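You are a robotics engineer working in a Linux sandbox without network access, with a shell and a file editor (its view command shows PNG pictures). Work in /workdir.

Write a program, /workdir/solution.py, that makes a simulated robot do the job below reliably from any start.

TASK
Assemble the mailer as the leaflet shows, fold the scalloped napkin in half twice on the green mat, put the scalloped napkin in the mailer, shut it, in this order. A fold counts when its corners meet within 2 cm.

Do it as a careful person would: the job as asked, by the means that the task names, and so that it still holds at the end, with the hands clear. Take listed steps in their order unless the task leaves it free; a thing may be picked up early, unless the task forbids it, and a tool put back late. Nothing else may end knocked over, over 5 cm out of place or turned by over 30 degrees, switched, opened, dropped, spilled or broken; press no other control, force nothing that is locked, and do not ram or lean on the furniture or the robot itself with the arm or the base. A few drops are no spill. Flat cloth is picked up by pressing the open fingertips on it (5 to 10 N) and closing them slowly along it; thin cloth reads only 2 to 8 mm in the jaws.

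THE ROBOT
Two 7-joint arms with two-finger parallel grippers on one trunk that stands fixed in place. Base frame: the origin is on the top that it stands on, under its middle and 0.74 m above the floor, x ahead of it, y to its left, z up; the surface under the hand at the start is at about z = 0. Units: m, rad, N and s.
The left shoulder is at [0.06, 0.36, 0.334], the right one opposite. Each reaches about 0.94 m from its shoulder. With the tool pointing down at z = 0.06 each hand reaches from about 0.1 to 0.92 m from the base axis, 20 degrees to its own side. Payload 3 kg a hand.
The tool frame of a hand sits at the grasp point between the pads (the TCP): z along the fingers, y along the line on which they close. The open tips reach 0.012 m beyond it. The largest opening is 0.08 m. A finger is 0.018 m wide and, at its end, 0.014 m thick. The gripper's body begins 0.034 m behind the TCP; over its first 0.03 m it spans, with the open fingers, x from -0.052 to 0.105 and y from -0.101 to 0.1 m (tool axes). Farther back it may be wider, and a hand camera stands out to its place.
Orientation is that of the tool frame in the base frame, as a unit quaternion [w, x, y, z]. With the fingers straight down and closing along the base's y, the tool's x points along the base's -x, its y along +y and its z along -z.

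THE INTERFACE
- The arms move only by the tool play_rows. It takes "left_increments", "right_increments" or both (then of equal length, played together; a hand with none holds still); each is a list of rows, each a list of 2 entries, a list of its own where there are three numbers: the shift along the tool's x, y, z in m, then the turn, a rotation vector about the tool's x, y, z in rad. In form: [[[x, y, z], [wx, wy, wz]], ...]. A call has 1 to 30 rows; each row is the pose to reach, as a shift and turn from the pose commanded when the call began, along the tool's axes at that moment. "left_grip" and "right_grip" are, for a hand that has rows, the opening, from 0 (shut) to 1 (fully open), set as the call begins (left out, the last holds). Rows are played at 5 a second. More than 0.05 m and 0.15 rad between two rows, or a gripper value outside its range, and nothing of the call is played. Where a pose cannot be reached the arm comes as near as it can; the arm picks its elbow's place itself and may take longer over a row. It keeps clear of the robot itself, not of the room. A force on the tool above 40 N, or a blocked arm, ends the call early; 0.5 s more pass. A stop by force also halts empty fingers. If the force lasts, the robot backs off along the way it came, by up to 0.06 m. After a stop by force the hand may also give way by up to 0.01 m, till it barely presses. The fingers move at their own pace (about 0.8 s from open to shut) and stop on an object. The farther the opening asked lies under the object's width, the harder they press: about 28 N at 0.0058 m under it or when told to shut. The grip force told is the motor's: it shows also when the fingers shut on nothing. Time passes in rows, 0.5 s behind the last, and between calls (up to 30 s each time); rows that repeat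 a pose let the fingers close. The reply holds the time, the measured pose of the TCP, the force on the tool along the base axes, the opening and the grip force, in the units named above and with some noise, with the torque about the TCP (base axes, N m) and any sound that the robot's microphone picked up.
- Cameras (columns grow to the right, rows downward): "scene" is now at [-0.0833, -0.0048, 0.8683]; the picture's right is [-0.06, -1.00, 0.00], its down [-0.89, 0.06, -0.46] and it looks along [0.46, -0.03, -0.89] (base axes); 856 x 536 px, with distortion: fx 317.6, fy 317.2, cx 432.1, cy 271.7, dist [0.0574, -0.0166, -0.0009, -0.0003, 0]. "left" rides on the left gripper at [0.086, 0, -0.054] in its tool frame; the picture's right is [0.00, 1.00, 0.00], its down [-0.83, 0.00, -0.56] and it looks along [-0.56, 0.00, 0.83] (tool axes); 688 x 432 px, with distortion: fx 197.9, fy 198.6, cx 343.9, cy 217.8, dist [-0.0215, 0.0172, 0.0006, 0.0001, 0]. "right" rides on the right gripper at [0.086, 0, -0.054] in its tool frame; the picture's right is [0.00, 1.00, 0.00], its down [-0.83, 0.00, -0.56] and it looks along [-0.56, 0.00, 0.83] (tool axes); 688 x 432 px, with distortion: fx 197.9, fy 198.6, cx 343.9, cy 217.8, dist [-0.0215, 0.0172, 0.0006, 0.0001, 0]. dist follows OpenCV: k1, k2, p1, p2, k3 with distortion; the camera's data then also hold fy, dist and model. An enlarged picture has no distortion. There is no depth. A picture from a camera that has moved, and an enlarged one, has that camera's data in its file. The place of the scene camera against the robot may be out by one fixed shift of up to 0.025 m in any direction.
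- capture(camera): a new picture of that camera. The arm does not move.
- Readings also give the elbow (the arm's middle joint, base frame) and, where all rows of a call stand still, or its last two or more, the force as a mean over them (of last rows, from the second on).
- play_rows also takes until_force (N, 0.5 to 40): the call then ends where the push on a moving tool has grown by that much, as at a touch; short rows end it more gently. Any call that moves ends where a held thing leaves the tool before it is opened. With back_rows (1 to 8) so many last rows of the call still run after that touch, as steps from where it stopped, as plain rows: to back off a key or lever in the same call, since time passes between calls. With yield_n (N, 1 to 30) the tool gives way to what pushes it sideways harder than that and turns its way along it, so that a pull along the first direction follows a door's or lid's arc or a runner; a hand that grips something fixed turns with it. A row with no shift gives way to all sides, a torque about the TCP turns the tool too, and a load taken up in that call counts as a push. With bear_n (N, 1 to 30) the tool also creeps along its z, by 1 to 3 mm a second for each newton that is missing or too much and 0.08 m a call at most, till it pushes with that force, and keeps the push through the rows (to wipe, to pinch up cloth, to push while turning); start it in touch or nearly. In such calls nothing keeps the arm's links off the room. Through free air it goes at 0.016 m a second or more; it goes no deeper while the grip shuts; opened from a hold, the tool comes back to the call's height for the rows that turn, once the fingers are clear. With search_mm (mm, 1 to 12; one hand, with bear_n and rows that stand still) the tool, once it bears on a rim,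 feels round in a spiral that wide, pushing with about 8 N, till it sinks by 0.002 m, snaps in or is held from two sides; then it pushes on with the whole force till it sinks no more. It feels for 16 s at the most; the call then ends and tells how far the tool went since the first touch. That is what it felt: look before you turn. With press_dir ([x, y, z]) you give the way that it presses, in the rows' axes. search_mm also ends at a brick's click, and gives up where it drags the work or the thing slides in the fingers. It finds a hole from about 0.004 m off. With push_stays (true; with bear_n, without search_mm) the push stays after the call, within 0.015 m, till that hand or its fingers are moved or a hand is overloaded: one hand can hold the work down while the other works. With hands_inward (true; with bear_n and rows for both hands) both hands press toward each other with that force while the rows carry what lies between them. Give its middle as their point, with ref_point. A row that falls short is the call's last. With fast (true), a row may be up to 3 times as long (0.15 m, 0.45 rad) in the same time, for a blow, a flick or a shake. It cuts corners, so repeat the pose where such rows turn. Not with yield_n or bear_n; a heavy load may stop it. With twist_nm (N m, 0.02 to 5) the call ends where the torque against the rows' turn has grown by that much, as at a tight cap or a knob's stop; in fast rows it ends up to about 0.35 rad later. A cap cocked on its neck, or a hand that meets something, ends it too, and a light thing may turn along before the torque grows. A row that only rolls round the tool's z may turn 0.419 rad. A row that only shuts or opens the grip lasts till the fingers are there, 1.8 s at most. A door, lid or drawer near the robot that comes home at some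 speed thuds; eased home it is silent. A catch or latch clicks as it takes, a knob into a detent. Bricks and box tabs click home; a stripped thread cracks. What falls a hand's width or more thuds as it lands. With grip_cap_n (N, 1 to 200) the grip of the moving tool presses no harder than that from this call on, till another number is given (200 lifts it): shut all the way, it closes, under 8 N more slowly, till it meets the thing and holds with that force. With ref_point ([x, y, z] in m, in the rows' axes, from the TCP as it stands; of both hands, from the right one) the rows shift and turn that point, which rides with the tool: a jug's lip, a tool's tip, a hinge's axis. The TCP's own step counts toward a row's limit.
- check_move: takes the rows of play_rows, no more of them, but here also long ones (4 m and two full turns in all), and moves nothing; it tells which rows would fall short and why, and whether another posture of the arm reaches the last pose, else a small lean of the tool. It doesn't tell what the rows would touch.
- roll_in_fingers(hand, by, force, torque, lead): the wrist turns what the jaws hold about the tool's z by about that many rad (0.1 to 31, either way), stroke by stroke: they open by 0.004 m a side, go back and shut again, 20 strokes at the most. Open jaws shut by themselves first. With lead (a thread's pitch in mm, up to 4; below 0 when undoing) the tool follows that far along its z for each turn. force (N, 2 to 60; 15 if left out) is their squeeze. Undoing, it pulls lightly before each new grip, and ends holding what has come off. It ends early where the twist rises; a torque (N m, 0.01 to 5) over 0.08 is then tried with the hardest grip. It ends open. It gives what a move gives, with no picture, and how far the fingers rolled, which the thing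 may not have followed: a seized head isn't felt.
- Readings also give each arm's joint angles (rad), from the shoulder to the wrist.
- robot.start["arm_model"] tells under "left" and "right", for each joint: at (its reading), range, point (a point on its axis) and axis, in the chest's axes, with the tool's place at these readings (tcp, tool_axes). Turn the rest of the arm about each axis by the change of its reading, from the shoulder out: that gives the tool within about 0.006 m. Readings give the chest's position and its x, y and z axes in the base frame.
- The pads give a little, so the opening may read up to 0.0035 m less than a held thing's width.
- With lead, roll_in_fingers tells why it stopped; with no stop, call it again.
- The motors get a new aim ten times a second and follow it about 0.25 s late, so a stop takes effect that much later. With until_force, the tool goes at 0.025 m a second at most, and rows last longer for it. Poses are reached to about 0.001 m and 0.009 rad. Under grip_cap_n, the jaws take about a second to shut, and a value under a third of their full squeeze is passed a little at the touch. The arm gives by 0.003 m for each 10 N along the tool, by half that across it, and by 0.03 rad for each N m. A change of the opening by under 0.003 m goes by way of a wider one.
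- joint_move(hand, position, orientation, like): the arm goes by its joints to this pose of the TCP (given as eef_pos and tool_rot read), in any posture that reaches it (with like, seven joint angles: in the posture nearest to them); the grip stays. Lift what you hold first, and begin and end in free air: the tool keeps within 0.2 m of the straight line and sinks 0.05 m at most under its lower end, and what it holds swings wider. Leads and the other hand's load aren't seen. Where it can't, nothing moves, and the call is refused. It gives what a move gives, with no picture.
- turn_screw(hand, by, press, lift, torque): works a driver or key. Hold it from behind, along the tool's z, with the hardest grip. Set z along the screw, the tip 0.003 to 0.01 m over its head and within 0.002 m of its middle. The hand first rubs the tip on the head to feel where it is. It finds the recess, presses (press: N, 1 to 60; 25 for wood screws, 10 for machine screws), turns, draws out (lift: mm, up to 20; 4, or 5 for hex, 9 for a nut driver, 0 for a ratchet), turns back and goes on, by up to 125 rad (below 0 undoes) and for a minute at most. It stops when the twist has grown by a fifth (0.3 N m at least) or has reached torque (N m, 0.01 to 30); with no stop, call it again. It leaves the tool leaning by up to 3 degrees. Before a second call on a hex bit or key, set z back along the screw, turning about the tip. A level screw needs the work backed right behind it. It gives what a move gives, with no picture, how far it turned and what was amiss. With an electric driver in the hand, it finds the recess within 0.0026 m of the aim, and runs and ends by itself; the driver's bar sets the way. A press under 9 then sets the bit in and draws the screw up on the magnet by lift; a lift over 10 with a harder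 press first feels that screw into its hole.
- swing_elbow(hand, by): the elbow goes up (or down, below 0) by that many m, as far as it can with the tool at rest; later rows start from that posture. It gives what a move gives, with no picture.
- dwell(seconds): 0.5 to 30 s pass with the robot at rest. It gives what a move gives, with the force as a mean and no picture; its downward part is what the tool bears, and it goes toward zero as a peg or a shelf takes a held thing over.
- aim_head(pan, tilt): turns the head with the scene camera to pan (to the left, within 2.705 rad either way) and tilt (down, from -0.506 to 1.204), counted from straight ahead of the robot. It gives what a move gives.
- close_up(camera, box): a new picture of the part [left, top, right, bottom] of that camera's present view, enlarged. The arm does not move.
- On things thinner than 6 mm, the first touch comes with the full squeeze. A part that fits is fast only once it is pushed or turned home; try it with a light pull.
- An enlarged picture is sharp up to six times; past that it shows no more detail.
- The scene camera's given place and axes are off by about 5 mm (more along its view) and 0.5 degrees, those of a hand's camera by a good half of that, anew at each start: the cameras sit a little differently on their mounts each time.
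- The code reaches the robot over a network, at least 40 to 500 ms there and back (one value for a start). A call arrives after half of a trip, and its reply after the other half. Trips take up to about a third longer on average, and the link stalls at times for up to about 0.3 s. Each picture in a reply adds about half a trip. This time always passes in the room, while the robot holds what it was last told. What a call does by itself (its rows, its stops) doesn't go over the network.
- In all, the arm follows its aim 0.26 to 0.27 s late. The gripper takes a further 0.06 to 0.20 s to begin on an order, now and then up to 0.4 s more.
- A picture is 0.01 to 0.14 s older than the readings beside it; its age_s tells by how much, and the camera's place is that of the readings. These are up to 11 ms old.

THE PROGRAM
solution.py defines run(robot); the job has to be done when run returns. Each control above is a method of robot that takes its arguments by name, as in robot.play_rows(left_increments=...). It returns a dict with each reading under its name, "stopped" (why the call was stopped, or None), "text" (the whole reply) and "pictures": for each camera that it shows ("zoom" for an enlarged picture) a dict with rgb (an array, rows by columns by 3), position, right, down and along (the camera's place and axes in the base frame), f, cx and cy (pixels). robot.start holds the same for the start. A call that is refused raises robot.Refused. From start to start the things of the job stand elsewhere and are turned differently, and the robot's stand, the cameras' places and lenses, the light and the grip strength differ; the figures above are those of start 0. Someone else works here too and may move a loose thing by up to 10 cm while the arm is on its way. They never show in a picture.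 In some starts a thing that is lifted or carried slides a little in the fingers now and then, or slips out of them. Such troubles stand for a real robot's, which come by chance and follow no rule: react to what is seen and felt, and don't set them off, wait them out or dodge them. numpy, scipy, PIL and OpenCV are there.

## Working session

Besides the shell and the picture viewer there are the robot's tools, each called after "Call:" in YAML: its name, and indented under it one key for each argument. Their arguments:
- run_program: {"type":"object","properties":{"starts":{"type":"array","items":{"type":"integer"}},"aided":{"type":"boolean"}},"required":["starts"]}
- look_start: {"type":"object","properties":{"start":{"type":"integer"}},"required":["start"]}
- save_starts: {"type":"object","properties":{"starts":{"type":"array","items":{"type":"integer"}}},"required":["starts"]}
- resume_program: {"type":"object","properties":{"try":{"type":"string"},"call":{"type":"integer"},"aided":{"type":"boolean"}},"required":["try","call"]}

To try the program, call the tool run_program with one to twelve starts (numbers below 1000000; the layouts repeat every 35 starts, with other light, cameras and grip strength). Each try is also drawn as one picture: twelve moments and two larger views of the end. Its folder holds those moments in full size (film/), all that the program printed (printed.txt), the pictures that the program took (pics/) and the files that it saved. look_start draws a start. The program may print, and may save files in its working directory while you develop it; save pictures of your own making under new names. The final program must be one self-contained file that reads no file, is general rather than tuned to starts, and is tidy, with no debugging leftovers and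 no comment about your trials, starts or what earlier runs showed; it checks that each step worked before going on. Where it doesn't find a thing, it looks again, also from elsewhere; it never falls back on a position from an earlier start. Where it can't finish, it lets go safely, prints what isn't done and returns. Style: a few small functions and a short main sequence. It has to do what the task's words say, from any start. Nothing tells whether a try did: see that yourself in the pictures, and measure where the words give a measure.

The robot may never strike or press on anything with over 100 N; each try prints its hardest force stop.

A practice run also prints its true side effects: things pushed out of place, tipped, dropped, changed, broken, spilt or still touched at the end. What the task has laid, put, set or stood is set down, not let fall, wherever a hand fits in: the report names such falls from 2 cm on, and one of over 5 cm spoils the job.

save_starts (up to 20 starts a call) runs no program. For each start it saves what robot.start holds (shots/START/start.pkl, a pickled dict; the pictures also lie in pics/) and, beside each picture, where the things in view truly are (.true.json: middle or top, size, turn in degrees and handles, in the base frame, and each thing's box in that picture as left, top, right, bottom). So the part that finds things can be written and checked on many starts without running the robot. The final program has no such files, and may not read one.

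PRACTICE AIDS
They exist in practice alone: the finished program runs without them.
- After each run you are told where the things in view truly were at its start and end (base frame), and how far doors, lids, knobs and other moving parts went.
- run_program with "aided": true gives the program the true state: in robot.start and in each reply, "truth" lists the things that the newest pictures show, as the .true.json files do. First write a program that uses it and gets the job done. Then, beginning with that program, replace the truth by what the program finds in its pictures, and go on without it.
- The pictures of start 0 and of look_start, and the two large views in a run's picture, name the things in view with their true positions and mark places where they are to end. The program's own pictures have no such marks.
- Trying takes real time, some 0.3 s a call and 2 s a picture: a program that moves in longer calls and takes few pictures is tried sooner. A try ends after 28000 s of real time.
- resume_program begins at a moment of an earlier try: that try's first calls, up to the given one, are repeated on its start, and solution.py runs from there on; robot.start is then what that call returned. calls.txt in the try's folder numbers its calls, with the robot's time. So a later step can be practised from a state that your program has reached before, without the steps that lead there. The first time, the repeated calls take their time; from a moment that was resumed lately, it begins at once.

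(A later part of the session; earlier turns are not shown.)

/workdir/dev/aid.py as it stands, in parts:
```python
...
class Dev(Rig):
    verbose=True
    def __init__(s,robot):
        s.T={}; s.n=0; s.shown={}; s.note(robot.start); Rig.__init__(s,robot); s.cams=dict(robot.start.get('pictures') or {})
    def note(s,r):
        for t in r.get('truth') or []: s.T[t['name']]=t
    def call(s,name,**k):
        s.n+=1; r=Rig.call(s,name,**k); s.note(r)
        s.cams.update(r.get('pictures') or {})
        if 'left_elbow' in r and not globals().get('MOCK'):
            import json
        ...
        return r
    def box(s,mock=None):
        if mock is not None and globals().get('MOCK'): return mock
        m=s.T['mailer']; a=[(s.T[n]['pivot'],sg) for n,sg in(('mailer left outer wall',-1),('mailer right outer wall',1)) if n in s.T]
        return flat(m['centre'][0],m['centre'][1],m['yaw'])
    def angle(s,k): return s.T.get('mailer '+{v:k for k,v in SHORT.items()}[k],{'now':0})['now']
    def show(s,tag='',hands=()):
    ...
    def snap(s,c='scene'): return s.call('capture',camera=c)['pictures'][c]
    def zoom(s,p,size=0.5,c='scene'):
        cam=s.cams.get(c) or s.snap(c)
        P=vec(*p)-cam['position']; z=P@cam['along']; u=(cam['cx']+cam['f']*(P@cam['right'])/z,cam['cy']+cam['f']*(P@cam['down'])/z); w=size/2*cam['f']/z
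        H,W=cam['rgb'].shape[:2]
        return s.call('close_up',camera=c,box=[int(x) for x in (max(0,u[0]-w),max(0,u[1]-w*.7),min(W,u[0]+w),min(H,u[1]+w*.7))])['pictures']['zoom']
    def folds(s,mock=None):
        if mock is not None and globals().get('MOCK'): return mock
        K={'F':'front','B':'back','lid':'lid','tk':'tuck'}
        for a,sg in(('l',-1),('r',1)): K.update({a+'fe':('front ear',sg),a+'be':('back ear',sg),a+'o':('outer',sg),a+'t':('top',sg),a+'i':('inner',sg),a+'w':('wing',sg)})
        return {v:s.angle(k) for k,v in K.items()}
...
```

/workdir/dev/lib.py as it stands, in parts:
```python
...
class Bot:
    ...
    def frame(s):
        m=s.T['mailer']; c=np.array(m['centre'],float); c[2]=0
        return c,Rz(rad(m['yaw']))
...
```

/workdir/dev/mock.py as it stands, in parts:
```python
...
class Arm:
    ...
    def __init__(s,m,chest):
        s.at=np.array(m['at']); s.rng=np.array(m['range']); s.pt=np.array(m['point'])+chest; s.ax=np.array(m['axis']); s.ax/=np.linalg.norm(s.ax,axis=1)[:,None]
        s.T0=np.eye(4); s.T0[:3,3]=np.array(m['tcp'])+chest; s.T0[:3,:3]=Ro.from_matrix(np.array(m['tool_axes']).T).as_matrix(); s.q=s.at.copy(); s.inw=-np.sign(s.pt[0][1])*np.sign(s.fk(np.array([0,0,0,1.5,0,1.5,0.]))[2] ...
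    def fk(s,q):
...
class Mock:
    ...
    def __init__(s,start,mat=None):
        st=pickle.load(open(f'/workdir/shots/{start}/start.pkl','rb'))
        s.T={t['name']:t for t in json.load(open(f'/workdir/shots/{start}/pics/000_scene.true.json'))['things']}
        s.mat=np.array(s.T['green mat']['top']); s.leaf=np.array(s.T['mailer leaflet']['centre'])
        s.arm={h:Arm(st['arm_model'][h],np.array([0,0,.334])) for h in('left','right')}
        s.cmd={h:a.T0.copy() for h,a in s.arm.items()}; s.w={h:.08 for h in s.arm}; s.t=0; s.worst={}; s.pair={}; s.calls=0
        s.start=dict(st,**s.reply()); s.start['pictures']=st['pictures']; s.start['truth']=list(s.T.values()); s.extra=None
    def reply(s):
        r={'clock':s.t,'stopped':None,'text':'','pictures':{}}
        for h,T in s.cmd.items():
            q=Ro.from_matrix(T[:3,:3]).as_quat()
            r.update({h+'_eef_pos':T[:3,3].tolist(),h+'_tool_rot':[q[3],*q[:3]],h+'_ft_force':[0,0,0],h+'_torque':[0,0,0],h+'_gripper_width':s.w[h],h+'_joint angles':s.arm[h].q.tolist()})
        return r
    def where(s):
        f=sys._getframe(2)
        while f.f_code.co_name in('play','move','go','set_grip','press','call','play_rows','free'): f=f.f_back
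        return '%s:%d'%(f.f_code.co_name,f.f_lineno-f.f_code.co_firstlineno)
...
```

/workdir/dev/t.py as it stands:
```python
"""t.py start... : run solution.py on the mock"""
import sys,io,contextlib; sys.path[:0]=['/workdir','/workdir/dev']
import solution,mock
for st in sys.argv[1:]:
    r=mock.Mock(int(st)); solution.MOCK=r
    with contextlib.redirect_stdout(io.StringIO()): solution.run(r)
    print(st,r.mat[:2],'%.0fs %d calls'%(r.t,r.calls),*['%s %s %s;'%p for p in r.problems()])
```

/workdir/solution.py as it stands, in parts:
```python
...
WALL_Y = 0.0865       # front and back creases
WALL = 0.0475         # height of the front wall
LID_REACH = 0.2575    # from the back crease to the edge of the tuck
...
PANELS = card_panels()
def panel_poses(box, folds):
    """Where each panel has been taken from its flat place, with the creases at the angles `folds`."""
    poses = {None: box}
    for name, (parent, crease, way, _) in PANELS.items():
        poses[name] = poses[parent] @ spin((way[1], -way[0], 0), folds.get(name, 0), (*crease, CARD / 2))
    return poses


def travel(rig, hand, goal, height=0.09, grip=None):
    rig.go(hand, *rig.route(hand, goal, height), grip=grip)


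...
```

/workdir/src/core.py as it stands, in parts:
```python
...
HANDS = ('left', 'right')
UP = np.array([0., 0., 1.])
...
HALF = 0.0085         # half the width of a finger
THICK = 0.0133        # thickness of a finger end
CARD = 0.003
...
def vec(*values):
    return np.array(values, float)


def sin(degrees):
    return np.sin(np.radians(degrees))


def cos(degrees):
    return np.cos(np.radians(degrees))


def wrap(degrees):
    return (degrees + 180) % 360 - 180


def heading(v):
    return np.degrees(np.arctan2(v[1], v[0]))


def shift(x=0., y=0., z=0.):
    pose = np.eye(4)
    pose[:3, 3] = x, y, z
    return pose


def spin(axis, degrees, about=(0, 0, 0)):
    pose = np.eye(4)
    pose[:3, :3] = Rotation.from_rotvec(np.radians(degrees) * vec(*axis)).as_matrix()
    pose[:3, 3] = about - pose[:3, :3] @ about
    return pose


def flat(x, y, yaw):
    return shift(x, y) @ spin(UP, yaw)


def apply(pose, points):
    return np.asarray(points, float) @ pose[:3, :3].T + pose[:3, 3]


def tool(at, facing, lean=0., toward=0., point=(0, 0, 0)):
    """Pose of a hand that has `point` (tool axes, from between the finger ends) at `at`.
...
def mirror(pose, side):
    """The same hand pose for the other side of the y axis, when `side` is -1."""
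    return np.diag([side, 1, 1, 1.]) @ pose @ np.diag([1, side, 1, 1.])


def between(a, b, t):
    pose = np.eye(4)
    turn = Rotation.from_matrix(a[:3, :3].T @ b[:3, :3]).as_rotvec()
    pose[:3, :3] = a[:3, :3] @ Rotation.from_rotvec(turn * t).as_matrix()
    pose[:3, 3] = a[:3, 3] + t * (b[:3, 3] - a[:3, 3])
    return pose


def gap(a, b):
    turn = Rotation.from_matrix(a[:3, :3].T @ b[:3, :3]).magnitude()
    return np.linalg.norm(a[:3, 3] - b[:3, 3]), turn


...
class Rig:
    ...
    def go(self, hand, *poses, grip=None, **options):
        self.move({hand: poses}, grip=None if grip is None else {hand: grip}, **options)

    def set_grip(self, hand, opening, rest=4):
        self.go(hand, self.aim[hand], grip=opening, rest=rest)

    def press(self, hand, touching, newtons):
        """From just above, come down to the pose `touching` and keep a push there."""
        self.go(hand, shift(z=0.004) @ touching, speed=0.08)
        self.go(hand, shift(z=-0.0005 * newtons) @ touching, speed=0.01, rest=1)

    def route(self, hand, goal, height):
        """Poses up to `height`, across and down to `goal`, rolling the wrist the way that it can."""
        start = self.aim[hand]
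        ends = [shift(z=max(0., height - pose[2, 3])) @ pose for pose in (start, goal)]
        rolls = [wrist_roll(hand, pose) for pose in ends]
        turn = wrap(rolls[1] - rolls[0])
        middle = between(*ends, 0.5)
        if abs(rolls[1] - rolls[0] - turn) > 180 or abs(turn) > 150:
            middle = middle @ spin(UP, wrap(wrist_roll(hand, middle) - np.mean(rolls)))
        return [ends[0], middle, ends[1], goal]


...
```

```bash
cd /workdir; python3 - <<'EOF'
s=open('src/box.py').read()
a=s.index("def travel(")
card=s[:a]+'''def card_points(box, folds, above=-1.):
    """Points spread over the card, leaving out those lower than `above`."""
    points = []
    for name, pose in panel_poses(box, folds).items():
        if name:
            rim = np.array(PANELS[name][3])
            rim = np.concatenate([np.linspace(a, b, int(np.linalg.norm(b - a) / 0.03) + 1, endpoint=False)
                                  for a, b in zip(rim, np.roll(rim, -1, 0))])
            spread = np.concatenate([rim, (rim[::2] + rim.mean(0)) / 2, [rim.mean(0)]])
            points.append(apply(pose, np.c_[spread, np.full(len(spread), CARD / 2)]))
    points = np.concatenate(points)
    points = points[points[:, 2] > above]
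    return points[np.unique(np.round(points / 0.012), axis=0, return_index=True)[1]]
'''
open('src/card.py','w').write(card)
s=open('src/core.py').read()
a=s.index("    def route(self"); 
open('src/core.py','w').write(s[:a].rstrip()+'\n')
EOF
cat > src/plan.py <<'EOF'


# ---------------------------------------------------------------- reach and clearance

BACK_WALL, SIDE_WALL = 0.38, 0.83     # from the middle of the mat
MAT = 0.158                           # half its size
CLEAR = 0.03


class Arm:
    """Kinematics of one arm, for many postures at once."""

    def __init__(self, start, hand):
        model, chest = start['arm_model'][hand], vec(*start['chest position'])
        self.side = 1 if hand == 'left' else -1
        self.zero = vec(*model['at'])
        self.low, self.high = np.transpose(model['range'])
        self.points = model['point'] + chest
        self.axes = model['axis'] / np.linalg.norm(model['axis'], axis=1, keepdims=True)
        self.tool = shift(*(model['tcp'] + chest))
        self.tool[:3, :3] = Rotation.from_matrix(np.transpose(model['tool_axes'])).as_matrix()
        self.inward = -self.side * np.sign(self.forward(np.array([[0, 0, 0, 1.5, 0, 1.5, 0]]))[2][5, 0, 1])

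    def forward(self, q):
        """Tool poses, and a point and the direction of every joint axis."""
        pose, points, axes = np.tile(np.eye(4), (len(q), 1, 1)), [], []
        for point, axis, angle in zip(self.points, self.axes, (q - self.zero).T):
            points.append(pose[:, :3] @ np.r_[point, 1])
            axes.append(pose[:, :3, :3] @ axis)
            joint = np.tile(np.eye(4), (len(q), 1, 1))
            joint[:, :3, :3] = Rotation.from_rotvec(np.outer(angle, axis)).as_matrix()
            joint[:, :3, 3] = point - joint[:, :3, :3] @ point
            pose = pose @ joint
        return pose @ self.tool, np.array(points), np.array(axes)

    def solve(self, q, goals, rounds=4, upright=0.02):
        """Postures near `q` that reach the goals, and by how much they miss them."""
        low, high = self.low + 0.02, self.high - 0.02
        for left in range(rounds, -1, -1):
            pose, points, axes = self.forward(q)
            turn = Rotation.from_matrix(goals[:, :3, :3] @ pose[:, :3, :3].transpose(0, 2, 1)).as_rotvec()
            error = np.c_[goals[:, :3, 3] - pose[:, :3, 3], 0.3 * turn]
            if not left:
                return q, np.linalg.norm(error, axis=1)
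            slope = np.concatenate([np.cross(axes, pose[:, :3, 3] - points), 0.3 * axes], 2).transpose(1, 2, 0)
            eased = (slope * np.clip(np.minimum(q - low, high - q) / 0.3, 0.02, 1)[:, None]).transpose(0, 2, 1)
            inverse = eased @ np.linalg.inv(slope @ eased + 1e-4 * np.eye(6))
            drift = 0.3 * (np.maximum(0, 0.5 - q + low) - np.maximum(0, 0.5 - high + q))
            drift[:, 2] -= upright * q[:, 2]
            step = (inverse @ error[..., None] + (left > 2) * (np.eye(7) - inverse @ slope) @ drift[..., None])[..., 0]
            q = np.clip(q + step / np.maximum(1, abs(step).max(1, keepdims=True) / 0.3), low, high)

    def reach(self, goals):
        """Elbow-up postures for the goals, found afresh."""
        wrist = goals[:, :3, 3] - 0.2 * goals[:, :3, 2] - self.points[0]
        q = np.tile([0, 0.3, 0, 2.2, 0, 0.64, 0], (len(goals), 1))
        q[:, 0] = np.arctan2(wrist[:, 1], wrist[:, 0]) * np.sign(self.axes[0, 2])
        pose, _, axes = self.forward(q)
        roll = np.radians(facing_of(goals) - facing_of(pose)) * np.sign(axes[6, :, 2])
        middle = (self.low[6] + self.high[6]) / 2
        q[:, 6] = (roll - middle + np.pi) % (2 * np.pi) - np.pi + middle
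        return self.solve(np.clip(q, self.low + 0.05, self.high - 0.05), goals, 14, 0.1)[0]

    def balls(self, q):
        """The arm as balls (x, y, z, radius): 4 column, 4 upper arm, 13 forearm, 15 hand, 2 fingers."""
        pose, p, a = self.forward(q)
        bulge = p[5] + 0.075 * self.inward * a[5]

        def hand(x, y, z):
            return pose[:, :3] @ (x, y, z, 1)
        links = [(p[0] - 0.22 * UP, p[0], .085, 4), (p[1], p[2], .075, 4),
                 (p[3] - .055 * a[3], p[3] + .055 * a[3], .065, 2), (bulge + .4 * (p[3] - p[5]), bulge, .05, 3),
                 (p[3], p[4], .065, 6), (p[5] - .03 * a[5], p[5] + .03 * a[5], .06, 2),
                 (hand(0, 0, -.25), hand(0, 0, -.12), .052, 4), (hand(.085, 0, -.068),) * 2 + (.022, 1),
                 (hand(-.02, -.075, -.061), hand(-.02, .075, -.061), .027, 5),
                 (hand(.01, -.075, -.061), hand(.01, .075, -.061), .027, 5),
                 (hand(0, -.04, 0), hand(0, .04, 0), .012, 2)]
        return np.stack([np.c_[start + t * (end - start), np.full(len(q), radius)]
                         for start, end, radius, count in links for t in np.linspace(0, 1, count)], 1)


def facing_of(poses):
    """Direction of the camera side of hands, as it would be if they stood upright."""
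    x, z = poses[..., :3, 0], poses[..., :3, 2]
    x = x - x[..., 2:] * (z - UP) / (z[..., 2:] - 1)
    return np.degrees(np.arctan2(x[..., 1], x[..., 0]))


def as_balls(points):
    return np.concatenate([points, np.zeros(points.shape[:-1] + (1,))], -1)


def apart(a, b):
    """Least gap between two sets of balls, for each of many cases."""
    centres = a[..., :, None, :3].astype('f4') - b[..., None, :, :3].astype('f4')
    gaps = np.sqrt(np.einsum('...i,...i', centres, centres)) - a[..., :, None, 3] - b[..., None, :, 3]
    return gaps.min((-1, -2), initial=1.)


def room_gap(rig, balls):
    x, y, z, radius = np.moveaxis(balls, -1, 0)
    front, end = rig.leaflet
    leaflet = np.linalg.norm(np.maximum(0, [0.93 * (front + 0.4 * z - x), end - y, z - 0.265]), axis=0) + 0.01
    return (np.min([rig.mat[0] + BACK_WALL - x, y - rig.mat[1] + SIDE_WALL - 0.015, leaflet], 0) - radius).min(-1)


def arm_gap(rig, hand, q, miss):
    """How much an arm in the postures `q` has to spare, and its balls."""
    arm = rig.arms[hand]
    balls = arm.balls(q)
    pole = np.hypot(balls[:, 8:, 0] + 0.05, balls[:, 8:, 1]) - balls[:, 8:, 3]
    return np.min([np.where(miss > 0.004, -miss, 1), 0.4 * np.minimum(q - arm.low, arm.high - q).min(1) - 0.01,
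                   apart(balls[:, 19:], balls[:, :5]), room_gap(rig, balls[:, 8:]), pole.min(1)], 0), balls


def posture(rig, hand):
    return np.array([rig.now[hand + '_joint angles']])


def other(hand):
    return HANDS[hand == 'left']


def routes(rig, hand, goal):
    """Ways up, across and down to `goal`, with the wrist rolling the way that it can."""
    arm, start = rig.arms[hand], rig.aim[hand]
    ways = [heading(pose[:3, 3] - 0.2 * pose[:3, 2] - arm.points[0]) for pose in (start, goal)]
    rolls = [wrap(facing_of(pose) - way - 180 + 45 * arm.side) for pose, way in zip((start, goal), ways)]
    half_turn = (rolls[1] - rolls[0] + wrap(ways[1] - ways[0])) / 2
    found = []
    for height in (0.085, 0.15, 0.24, 0.32):
        up, down = (shift(z=max(0., height - pose[2, 3])) @ pose for pose in (start, goal))
        middle = between(up, down, 0.5)
        middle = middle @ spin(UP, wrap(facing_of(middle) - facing_of(start) - half_turn))
        for x, y in ((0, 0), (.1, 0), (-.1, 0), (0, .1), (0, -.1), (.2, 0), (-.2, 0), (0, .2), (0, -.2)):
            found.append([start, up, shift(x, y) @ middle, down, goal])
    return found


def best_route(rig, hand, goal):
    """The shortest route that keeps clear of things, and how much it has to spare."""
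    found = routes(rig, hand, goal)
    card = as_balls(card_points(rig.box, rig.folds, 0.02))
    neighbour = rig.arms[other(hand)].balls(posture(rig, other(hand)))[0]
    q, spare = np.repeat(posture(rig, hand), len(found), 0), np.ones(len(found))
    for leg, count in enumerate((3, 7, 7, 3)):
        for t in np.linspace(0, 1, count + 1)[1:]:
            q, miss = rig.arms[hand].solve(q, np.array([between(*way[leg:leg + 2], t) for way in found]), 5, 0.005)
            room, balls = arm_gap(rig, hand, q, miss)
            near = apart(balls[:, 8:] if leg in (1, 2) else balls[:, 8:-12], card) + 0.01
            spare = np.min([spare, room, near, apart(balls[:, 8:], neighbour) + 0.01], 0)
    lengths = [np.linalg.norm(np.diff(np.array(way)[:, :3, 3], axis=0), axis=1).sum() for way in found]
    best = np.argmin(lengths + 30 * np.maximum(0, CLEAR - spare))
    return found[best][1:], spare[best]


def travel(rig, hand, goal, grip=None):
    if isinstance(rig, Rehearsal):
        return rig.jump(hand, goal)
    way, spare = best_route(rig, hand, goal)
    rig.spare = spare
    rig.go(hand, *way, grip=grip)


class Rehearsal(Rig):
    """Stands in for the robot and notes the poses that a step asks for, in the mailer's frame."""

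    def __init__(self, folds):
        self.box, self.folds = np.eye(4), dict(folds)
        self.aim, self.moments = {}, []

    def call(self, control, **arguments):
        pass

    def jump(self, hand, goal):
        self.aim[hand] = goal
        self.moments.append((hand, goal, True, dict(self.folds)))

    def move(self, paths, *_, **__):
        for hand, path in paths.items():
            for pose in path:
                far, turn = gap(pose, [moment[1] for moment in self.moments if moment[0] == hand][-1])
                if far > 0.04 or turn > 0.3:
                    self.moments.append((hand, pose, False, dict(self.folds)))
            self.aim[hand] = path[-1]


def card_gap(rig, places, folds):
    """How far the card stays from the mat, the room and the right arm's foot, at each of `places`."""
    points = as_balls(card_points(np.eye(4), folds) @ places[:, :3, :3].transpose(0, 2, 1) + places[:, None, :3, 3])
    x, y, z = points[..., 0], points[..., 1], points[..., 2]
    mat = np.maximum(np.maximum(abs(x - rig.mat[0]), abs(y - rig.mat[1])) - MAT, z - 0.01) + CLEAR
    foot = np.maximum(x - 0.15, abs(y + 0.36) - 0.09) + 0.015
    return np.minimum(np.minimum(mat, foot).min(1), room_gap(rig, points) + 0.01)


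def step_gap(rig, step, places):
    """How much there is to spare when `step` is done with the mailer at each of `places`."""
    trial = Rehearsal(rig.folds)
    step(trial)
    spare, q, balls = card_gap(rig, places, rig.folds), {}, {}
    for hand, pose, afresh, folds in trial.moments:
        arm, goals = rig.arms[hand], places @ pose
        q[hand], miss = arm.solve(arm.reach(goals) if afresh else q[hand], goals, 5)
        room, balls[hand] = arm_gap(rig, hand, q[hand], miss)
        links = balls[hand][:, 8:21].copy()
        links[..., :3] = (links[..., :3] - places[:, None, :3, 3]) @ places[:, :3, :3]
        spare = np.min([spare, room, apart(links, as_balls(card_points(np.eye(4), folds, 0.1))) + 0.015], 0)
        if len(balls) == 2:
            spare = np.minimum(spare, apart(balls['left'][:, 8:], balls['right'][:, 4:]) + 0.025)
    return spare


def best_place(rig, step, handling):
    """Where the mailer should stand for `step`; None if it may stay. `handling` is how it gets there."""
    here = step_gap(rig, step, rig.box[None])[0]
    if here >= CLEAR:
        return None
    places = np.array([flat(x, rig.mat[1] - y, yaw) for x in np.arange(0.28, 0.56, 0.025)
                       for y in np.arange(0.27, 0.6, 0.025) for yaw in range(170, 321, 10)])
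    places = places[card_gap(rig, places, rig.folds) > 0.01]
    places = places[step_gap(rig, handling, places) > 0.01]
    spare = step_gap(rig, step, places)
    rig.spare = here, spare.max()
    if spare.max() < here + 0.008:
        return None
    effort = [np.dot(gap(rig.box, place), (0.02, 0.003)) for place in places]
    return places[np.argmax(np.minimum(spare, CLEAR + 0.015) - effort)]
EOF
cat > src/box.py <<'EOF'


# ---------------------------------------------------------------- assembling the mailer

def sweep(start, end, step=6):
    return np.linspace(start, end, int(abs(end - start) / step) + 2)


def hand_of(side):
    return 'right' if side > 0 else 'left'


def hold_down(rig, hand, touching, newtons=14, opening=0.08):
    travel(rig, hand, shift(z=0.015) @ touching, opening)
    rig.press(hand, touching, newtons)


def hold_side(rig, side):
    hold_down(rig, hand_of(side), rig.box @ mirror(tool((0.189, -0.005, CARD), 0), side))


def let_up(rig, hand, height=0.06):
    rig.go(hand, shift(z=0.008) @ rig.aim[hand], speed=0.03)
    rig.go(hand, shift(z=height) @ rig.aim[hand])


def take_front_wall(rig, x=-0.075):
    """Grip the front wall upright with the left hand."""
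    def at(y, z):
        return rig.box @ tool((x, -WALL_Y + y, z), 180, 10, 180)
    travel(rig, 'left', at(-0.01, 0.06), grip=0.08)
    rig.go('left', at(-0.01, 0.013), speed=0.08)
    rig.go('left', at(0, 0.013), grip=0.06, speed=0.02)
    rig.go('left', at(0, 0.013), grip=0.03, rest=1)
    rig.set_grip('left', 0, rest=4)


def release(rig, hand, opening=0.08, back=0.05):
    rig.set_grip(hand, opening)
    rig.go(hand, rig.aim[hand] @ shift(z=-back), speed=0.1)


def slide_box(rig, hand, target):
    held = np.linalg.inv(rig.box) @ rig.aim[hand]
    rig.go(hand, *[between(rig.box, target, t) @ held for t in np.linspace(0, 1, 9)[1:]], speed=0.08, rate=0.5, rest=1)
    rig.box = target


def edge_pose(first, second, lean=0., overlap=0.):
    """Open fingers at a flap's edge (frame: y into the flap); each is given as (advance, height)."""
    (y1, z1), (y2, z2) = first, second
    span = 0.08 + THICK
    return (shift(0, (y1 + y2) / 2, (z1 + z2) / 2 + 0.07 * abs(z1 - z2))
            @ spin(UP, np.degrees((y1 - y2) / span))
            @ spin((0, -1, 0), np.degrees((z1 - z2) / span))
            @ tool((0, 0, 0), -90, lean, -90, (-HALF, 0, -overlap)))


def walk_edge_up(rig, hand, edge, load=0.0035, high=0.015):
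    """Get the edge of a flat flap onto the faces of the fingers; returns the edge frame as felt.

    One finger lifts the edge by friction, the other stays on the table and takes it over.
    """
    start = shift(z=-0.0002) @ edge @ edge_pose((-0.004, 0), (-0.008, 0))
    travel(rig, hand, shift(z=0.02) @ start, grip=0.08)
    rig.go(hand, start, speed=0.025, rest=1)
    inward = edge[:3, 1]
    rig.go(hand, start, rest=8, bear_n=4, press_dir=(start[:3, :3].T @ inward).tolist())
    edge = edge @ shift(y=(rig.aim[hand] - start)[:3, 3] @ inward - 0.004)
    for steps in ([((load - 0.0005, 0), (-0.004, 0))],
                  [((load, high), (-0.004, 0))],
                  [((load, high), (0, 0)), ((load, high), (load, 0)), ((load - 0.002, high), (load + 0.0007, 0)),
                   ((-0.002, high), (load + 0.0007, 0))],
                  [((-0.002, 0), (load + 0.0007, 0)), ((load, 0), (load, 0))]):
        rig.go(hand, *[edge @ edge_pose(*step) for step in steps], speed=0.01, rate=0.2, rest=2)
    rig.go(hand, *[edge @ edge_pose((load, high), (load, high), lean, (high - 2 * HALF * sin(lean)) / cos(lean))
                   for lean in (8, 16, 24, 32)], rest=2)
    return edge


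def raise_front_wall(rig):
    hold_down(rig, 'right', rig.box @ tool((0, 0.04, CARD + 0.0533 * sin(5.5)), 180, 5.5, 90), 18)
    edge = walk_edge_up(rig, 'left', rig.box @ flat(0, -WALL_Y - WALL, 0))
    arc = [(WALL * (1 - cos(t)) + 0.0035, 0.012 + WALL * sin(t)) for t in (10, 18, 26, 35, 50, 70, 90)]
    rig.go('left', *[edge @ edge_pose(p, p, 35, 0.007) for p in arc], speed=0.02, rate=0.3, rest=2)
    rig.go('left', shift(*-0.045 * edge[:3, 1]) @ rig.aim['left'], speed=0.04)
    rig.folds['front'] = 48
    let_up(rig, 'right')


def lid_arc(box, start, end):
    """Poses of a hand behind the lid that take it from one slope to another."""
    poses = []
    for slope in sweep(start, end):
        r = LID_REACH - np.interp(slope, (15, 30, 60, 112, 135, 155), (0.004, 0.01, 0.02, 0.03, 0.11, 0.14))
        lean = np.interp(slope, (15, 45, 100, 130, 155), (5, 12, 20, 20, 15))
        poses.append(box @ tool((0, WALL_Y + r * cos(slope), r * sin(slope)), 90, lean, 90, (-HALF, 0, 0)))
    return poses


def raise_back_wall(rig, angle=72):
    """Break the back crease by swinging the base up round it, then lift the wall by the lid."""
    def swung(start, end):
        return [rig.box @ shift(0, 2 * WALL_Y - 0.171 * cos(t) - 0.002 * (1 - sin(t)), 0.171 * sin(t)) @ held
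                for t in sweep(start, end)]
    hold_down(rig, 'right', rig.box @ tool((0.08, 0.11, CARD + 0.002), 90, 28, 68, (HALF, 0, 0)), 15, 0)
    take_front_wall(rig)
    held = np.linalg.inv(rig.box) @ rig.aim['left']
    rig.go('left', *swung(0, angle), speed=0.08, rest=1)
    rig.call('dwell', seconds=3)
    rig.go('left', *swung(angle, 42), speed=0.1)
    rig.go('right', shift(z=0.008) @ rig.aim['right'], speed=0.03)
    rig.go('right', rig.box @ tool((0.06, 0.22, 0.06), 90, 15, 90), rig.box @ tool((0, 0.365, 0.07), 90), grip=0.05)
    rig.go('left', *swung(42, 0), speed=0.1, rest=1)
    rig.go('right', *lid_arc(rig.box, 15, 112), speed=0.12, rest=1)
    rig.call('dwell', seconds=3)
    rig.go('right', *lid_arc(rig.box, 112, 45), speed=0.15)
    rig.folds['back'] = 55
    release(rig, 'left')


def crease_back_wall(rig, angle=155):
    hold_side(rig, -1)
    travel(rig, 'right', lid_arc(rig.box, 42, 42)[0], grip=0.05)
    rig.folds['back'] = 85
    rig.go('right', *lid_arc(rig.box, 42, angle), speed=0.12, rest=1)
    rig.call('dwell', seconds=4)
    rig.go('right', *lid_arc(rig.box, angle, 70), speed=0.12, rest=1)
    let_up(rig, 'left')


def crease_front_wall(rig, angle=138):
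    def pusher(y, z):
        return rig.box @ tool((-0.03, y, z), -90, 10, -90, (-HALF, 0, 0))

    def on_wall(t, r):
        return pusher(-WALL_Y - r * cos(t) - 0.0015 * sin(t), 0.0015 + r * sin(t) - 0.0015 * cos(t))
    hold_side(rig, 1)
    travel(rig, 'left', pusher(-0.14, 0.02), grip=0)
    rig.go('left', *[on_wall(t, 0.046 - t * 0.00008) for t in sweep(36, angle)], speed=0.03, rest=2)
    rig.call('dwell', seconds=4)
    rig.go('left', *[on_wall(t, 0.04) for t in sweep(angle, 60, 15)], pusher(-0.13, 0.04), speed=0.05)
    rig.folds['front'] = 80
    let_up(rig, 'right')


def fold_ear(rig, side, end, angle=150):
    """Fold an ear of the front (`end` -1) or back (1) wall far enough that it stays square."""
    def pusher(t, clear=0.):
        way, normal = vec(cos(t), -end * sin(t), 0), vec(sin(t), end * cos(t), 0)
        facing = -min(max(t, 0), 85) if end > 0 else 0
        pose = tool((0, 0, 0), facing, 22 if end > 0 else 8, facing)
        corners = [pose[:3, :3] @ (x, y * (THICK + 0.2 * z), -z) for x in (-HALF, HALF) for y in (-1, 1)
                   for z in (0, 0.018)]
        stand_off = CARD / 2 + clear - min(corner @ normal for corner in corners)
        at = vec(0.095, end * WALL_Y, 0.022) + 0.055 * way + stand_off * normal
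        return rig.box @ mirror(shift(*at) @ pose, side)
    hand = hand_of(side)
    travel(rig, hand, pusher(-5, 0.012), grip=0)
    rig.go(hand, *[pusher(t) for t in sweep(0, angle, 10)], speed=0.05, rest=1)
    rig.call('dwell', seconds=4)
    rig.go(hand, *[pusher(t) for t in sweep(angle, 70, 10)], speed=0.07)
    rig.go(hand, shift(z=0.06) @ rig.aim[hand])
    rig.folds['back ear' if end > 0 else 'front ear', side] = 88


def fold_ears(rig, side):
    hold_side(rig, -side)
    fold_ear(rig, side, -1)
    fold_ear(rig, side, 1)
    let_up(rig, hand_of(-side))
EOF
cat > dev/mk.sh <<'EOF'
#!/bin/bash
# usage: mk.sh file...  -> solution.py = core + steps + aid + files
cd /workdir; cat src/core.py src/card.py src/plan.py src/box.py dev/aid.py "$@" > solution.py
EOF
python3 - <<'EOF'
s=open('dev/aid.py').read()
a=s.index("    def box(s"); b=s.index("    def angle")
s=s[:a]+s[b:]
a=s.index("    def folds(s")
s=s[:a]+'''    def setup(s,box=None,folds=None):
        s.arms={h:Arm(s.robot.start if 'arm_model' in s.robot.start else START0,h) for h in HANDS}
        s.mat=vec(*s.T['green mat']['top'][:2]); l=s.T.get('mailer leaflet',{'centre':[s.mat[0]+.265,s.mat[1]-.02]})['centre']; s.leaflet=(l[0]-.097,l[1]-.215)
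        s.folds=dict(folds or {}); s.box=box
        if box is None or not globals().get('MOCK'): s.truth()
    def truth(s,look=False):
        if globals().get('MOCK') and s.box is not None: return
        if look: s.snap()
        m=s.T['mailer']; s.box=flat(m['centre'][0],m['centre'][1],m['yaw'])
    def park(s,*hands):
        for h in hands or HANDS: travel(s,h,parked(s,h))
    def do(s,step,name=''):
        t=best_place(s,step,take_front_wall); print('==',name,'spare',s.spare,None if t is None else (t[:2,3],heading(t[:,0])%360))
        if t is not None:
            s.park('right'); take_front_wall(s); slide_box(s,'left',t); release(s,'left'); s.truth()
        s.park(); step(s); s.truth()
def parked(rig,hand):
    return tool((0.3,rig.mat[1]+0.02,0.2),150) if hand=='left' else tool((0.42,max(rig.mat[1]-0.62,-0.55),0.34),200)
_travel=travel
def travel(rig,hand,goal,grip=None):
    _travel(rig,hand,goal,grip)
    if not isinstance(rig,Rehearsal) and rig.spare<0.015: print('     route spare %s %.3f'%(hand,rig.spare),goal[:3,3])
'''
s=s.replace("    verbose=True\n","    verbose=True; spare=None; box=None\n")
import pickle
st=pickle.load(open('shots/12/start.pkl','rb')); print([k for k in st])
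s+="START0=%r\n"%{k:st[k] for k in('arm_model','chest position')}
open('dev/aid.py','w').write(s)
s=open('dev/t.py').read()
s=s.replace("with contextlib.redirect_stdout(io.StringIO()): solution.run(r)","o=io.StringIO()\n    try:\n        with contextlib.redirect_stdout(o): solution.run(r)\n    finally: print(*[l for l in o.getvalue().split('\\n') if l and l[0]!='#'],sep='\\n')")
open('dev/t.py','w').write(s)
EOF
cat > dev/f2.py <<'EOF'
def run(robot):
    r=Dev(robot); r.setup(flat(.37,-.18,220),{'front':48})
    raise_back_wall(r); r.truth()
    r.do(crease_back_wall,'back')
    r.do(crease_front_wall,'front')
    r.do(lambda r:fold_ears(r,-1),'left ears')
    r.do(lambda r:fold_ears(r,1),'right ears')
    r.park(); r.zoom(r.box[:3,3]+UP*0.05,0.6)
EOF
bash dev/mk.sh dev/f2.py; time python3 dev/t.py 12
```

```text
['stopped', 'text', 'clock', 'left_eef_pos', 'left_tool_rot', 'left_ft_force', 'left_torque', 'left_gripper_width', 'left_gripper_force', 'left_joint angles', 'left_elbow', 'right_eef_pos', 'right_tool_rot', 'right_ft_force', 'right_torque', 'right_gripper_width', 'right_gripper_force', 'right_joint angles', 'right_elbow', 'chest position', 'chest axes', 'head pan, tilt', 'pictures', 'arm_model']
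== back spare (np.float64(-0.007649682610535551), np.float64(0.04568199771642686)) (array([ 0.38, -0.29]), np.float64(230.0))
== front spare (np.float64(-0.06344146788009455), np.float64(0.07482892298409215)) (array([ 0.455, -0.29 ]), np.float64(250.0))
     route spare left -0.027 [ 0.3238 -0.2103  0.0307]
== left ears spare (np.float64(0.010685992767866803), np.float64(0.03714964967726348)) (array([ 0.43, -0.29]), np.float64(260.0))
     route spare left -0.009 [ 0.3907 -0.1845  0.0722]
     route spare left 0.006 [0.3    0.2    0.2124]
     route spare left 0.005 [ 0.3352 -0.1222  0.0343]
     route spare left -0.012 [ 0.5773 -0.1619  0.0335]
== right ears spare (np.float64(0.013760272562503811), np.float64(0.0215)) None
     route spare left 0.013 [0.3    0.2    0.2124]
     route spare right -0.048 [ 0.2836 -0.4153  0.0343]
     route spare right -0.074 [ 0.5246 -0.4607  0.0335]
12 [0.37 0.18] 302s 98 calls travel:5 r reach -0.057; travel:5 r joint4 0.02; travel:5 r rightwall -0.072; travel:5 l pole -0.058; take_front_wall:5 l pole -0.025; take_front_wall:6 l pole -0.024; take_front_wall:7 l pole -0.023; take_front_wall:8 l pole -0.025; release:1 l pole -0.045; release:2 l pole -0.044; slide_box:2 l pole -0.044; hold_down:2 l pole 0.015; let_up:1 l pole 0.013; let_up:2 l pole 0.007; crease_front_wall:8 l pole -0.05; crease_front_wall:10 l pole -0.048; fold_ear:13 l leaflet 0.019; fold_ear:13 l pole -0.047; fold_ear:13 arms bulge/bulge -0.016; fold_ear:15 l pole -0.04; fold_ear:15 arms bulge/bulge -0.014; fold_ear:16 l pole -0.04; fold_ear:13 r reach -0.009; fold_ear:13 r rightwall -0.081; fold_ear:15 r reach -0.009; fold_ear:15 r rightwall -0.081; fold_ear:16 r rightwall -0.062; fold_ear:13 r joint6 0.02; fold_ear:13 r joint1 0.02; fold_ear:15 r joint1 0.02; fold_ear:15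 r joint6 0.02;
real	0m17.517s
user	0m16.992s
sys	0m0.624s
```

```bash
cd /workdir; ls; wc -l src/*.py dev/*.py
```

```text
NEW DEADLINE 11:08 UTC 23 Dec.
Runs 022/023: finger 1 corner lift works (8deg, or 15mm with base tilting), but handover to finger 2 dropped the edge twice.
Run 024: gait WORKS when preload is kept (total stiffness only ~2.3N/mm since the blank gives with the holder) -> use 3mm preload.
Run 025 (dev/gait_ok.py): front wall to 92deg OK with gait. Yield ~0.27Nm (6N at edge) from 17deg. Springs back 92 -> 48 (no time dependence).
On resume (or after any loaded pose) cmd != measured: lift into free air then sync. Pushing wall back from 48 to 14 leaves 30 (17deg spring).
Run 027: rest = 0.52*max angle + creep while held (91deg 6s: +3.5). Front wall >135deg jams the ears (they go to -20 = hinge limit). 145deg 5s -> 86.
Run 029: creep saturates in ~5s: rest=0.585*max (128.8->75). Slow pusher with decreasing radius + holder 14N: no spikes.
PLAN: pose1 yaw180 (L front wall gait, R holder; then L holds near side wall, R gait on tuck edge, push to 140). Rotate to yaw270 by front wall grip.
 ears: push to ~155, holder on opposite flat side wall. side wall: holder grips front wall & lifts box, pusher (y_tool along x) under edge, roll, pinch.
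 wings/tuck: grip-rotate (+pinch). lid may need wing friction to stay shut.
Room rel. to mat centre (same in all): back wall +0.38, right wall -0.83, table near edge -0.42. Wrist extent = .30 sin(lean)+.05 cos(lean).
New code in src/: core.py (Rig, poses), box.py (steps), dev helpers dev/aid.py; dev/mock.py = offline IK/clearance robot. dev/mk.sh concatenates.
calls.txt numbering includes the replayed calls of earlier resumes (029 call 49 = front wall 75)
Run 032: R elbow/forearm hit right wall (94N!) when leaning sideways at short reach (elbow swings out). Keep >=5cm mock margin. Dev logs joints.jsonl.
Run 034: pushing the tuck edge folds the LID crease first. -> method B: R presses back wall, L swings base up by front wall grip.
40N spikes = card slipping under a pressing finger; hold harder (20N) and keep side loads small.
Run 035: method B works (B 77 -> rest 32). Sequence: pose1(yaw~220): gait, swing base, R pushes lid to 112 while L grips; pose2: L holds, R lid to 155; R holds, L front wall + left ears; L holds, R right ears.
dev
pics
runs
shots
solution.py
src
start0
  171 src/box.py
   66 src/card.py
  155 src/core.py
  228 src/plan.py
   65 dev/aid.py
   29 dev/e1.py
   26 dev/e2.py
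   20 dev/e3.py
   35 dev/e4.py
   23 dev/e5.py
   22 dev/e6.py
   40 dev/e7.py
   20 dev/e8.py
   10 dev/f1.py
    8 dev/f2.py
    3 dev/f3.py
   40 dev/gait_ok.py
   18 dev/geo.py
  104 dev/lib.py
   17 dev/m.py
   94 dev/mock.py
  104 dev/place.py
   10 dev/t.py
 1308 total
```

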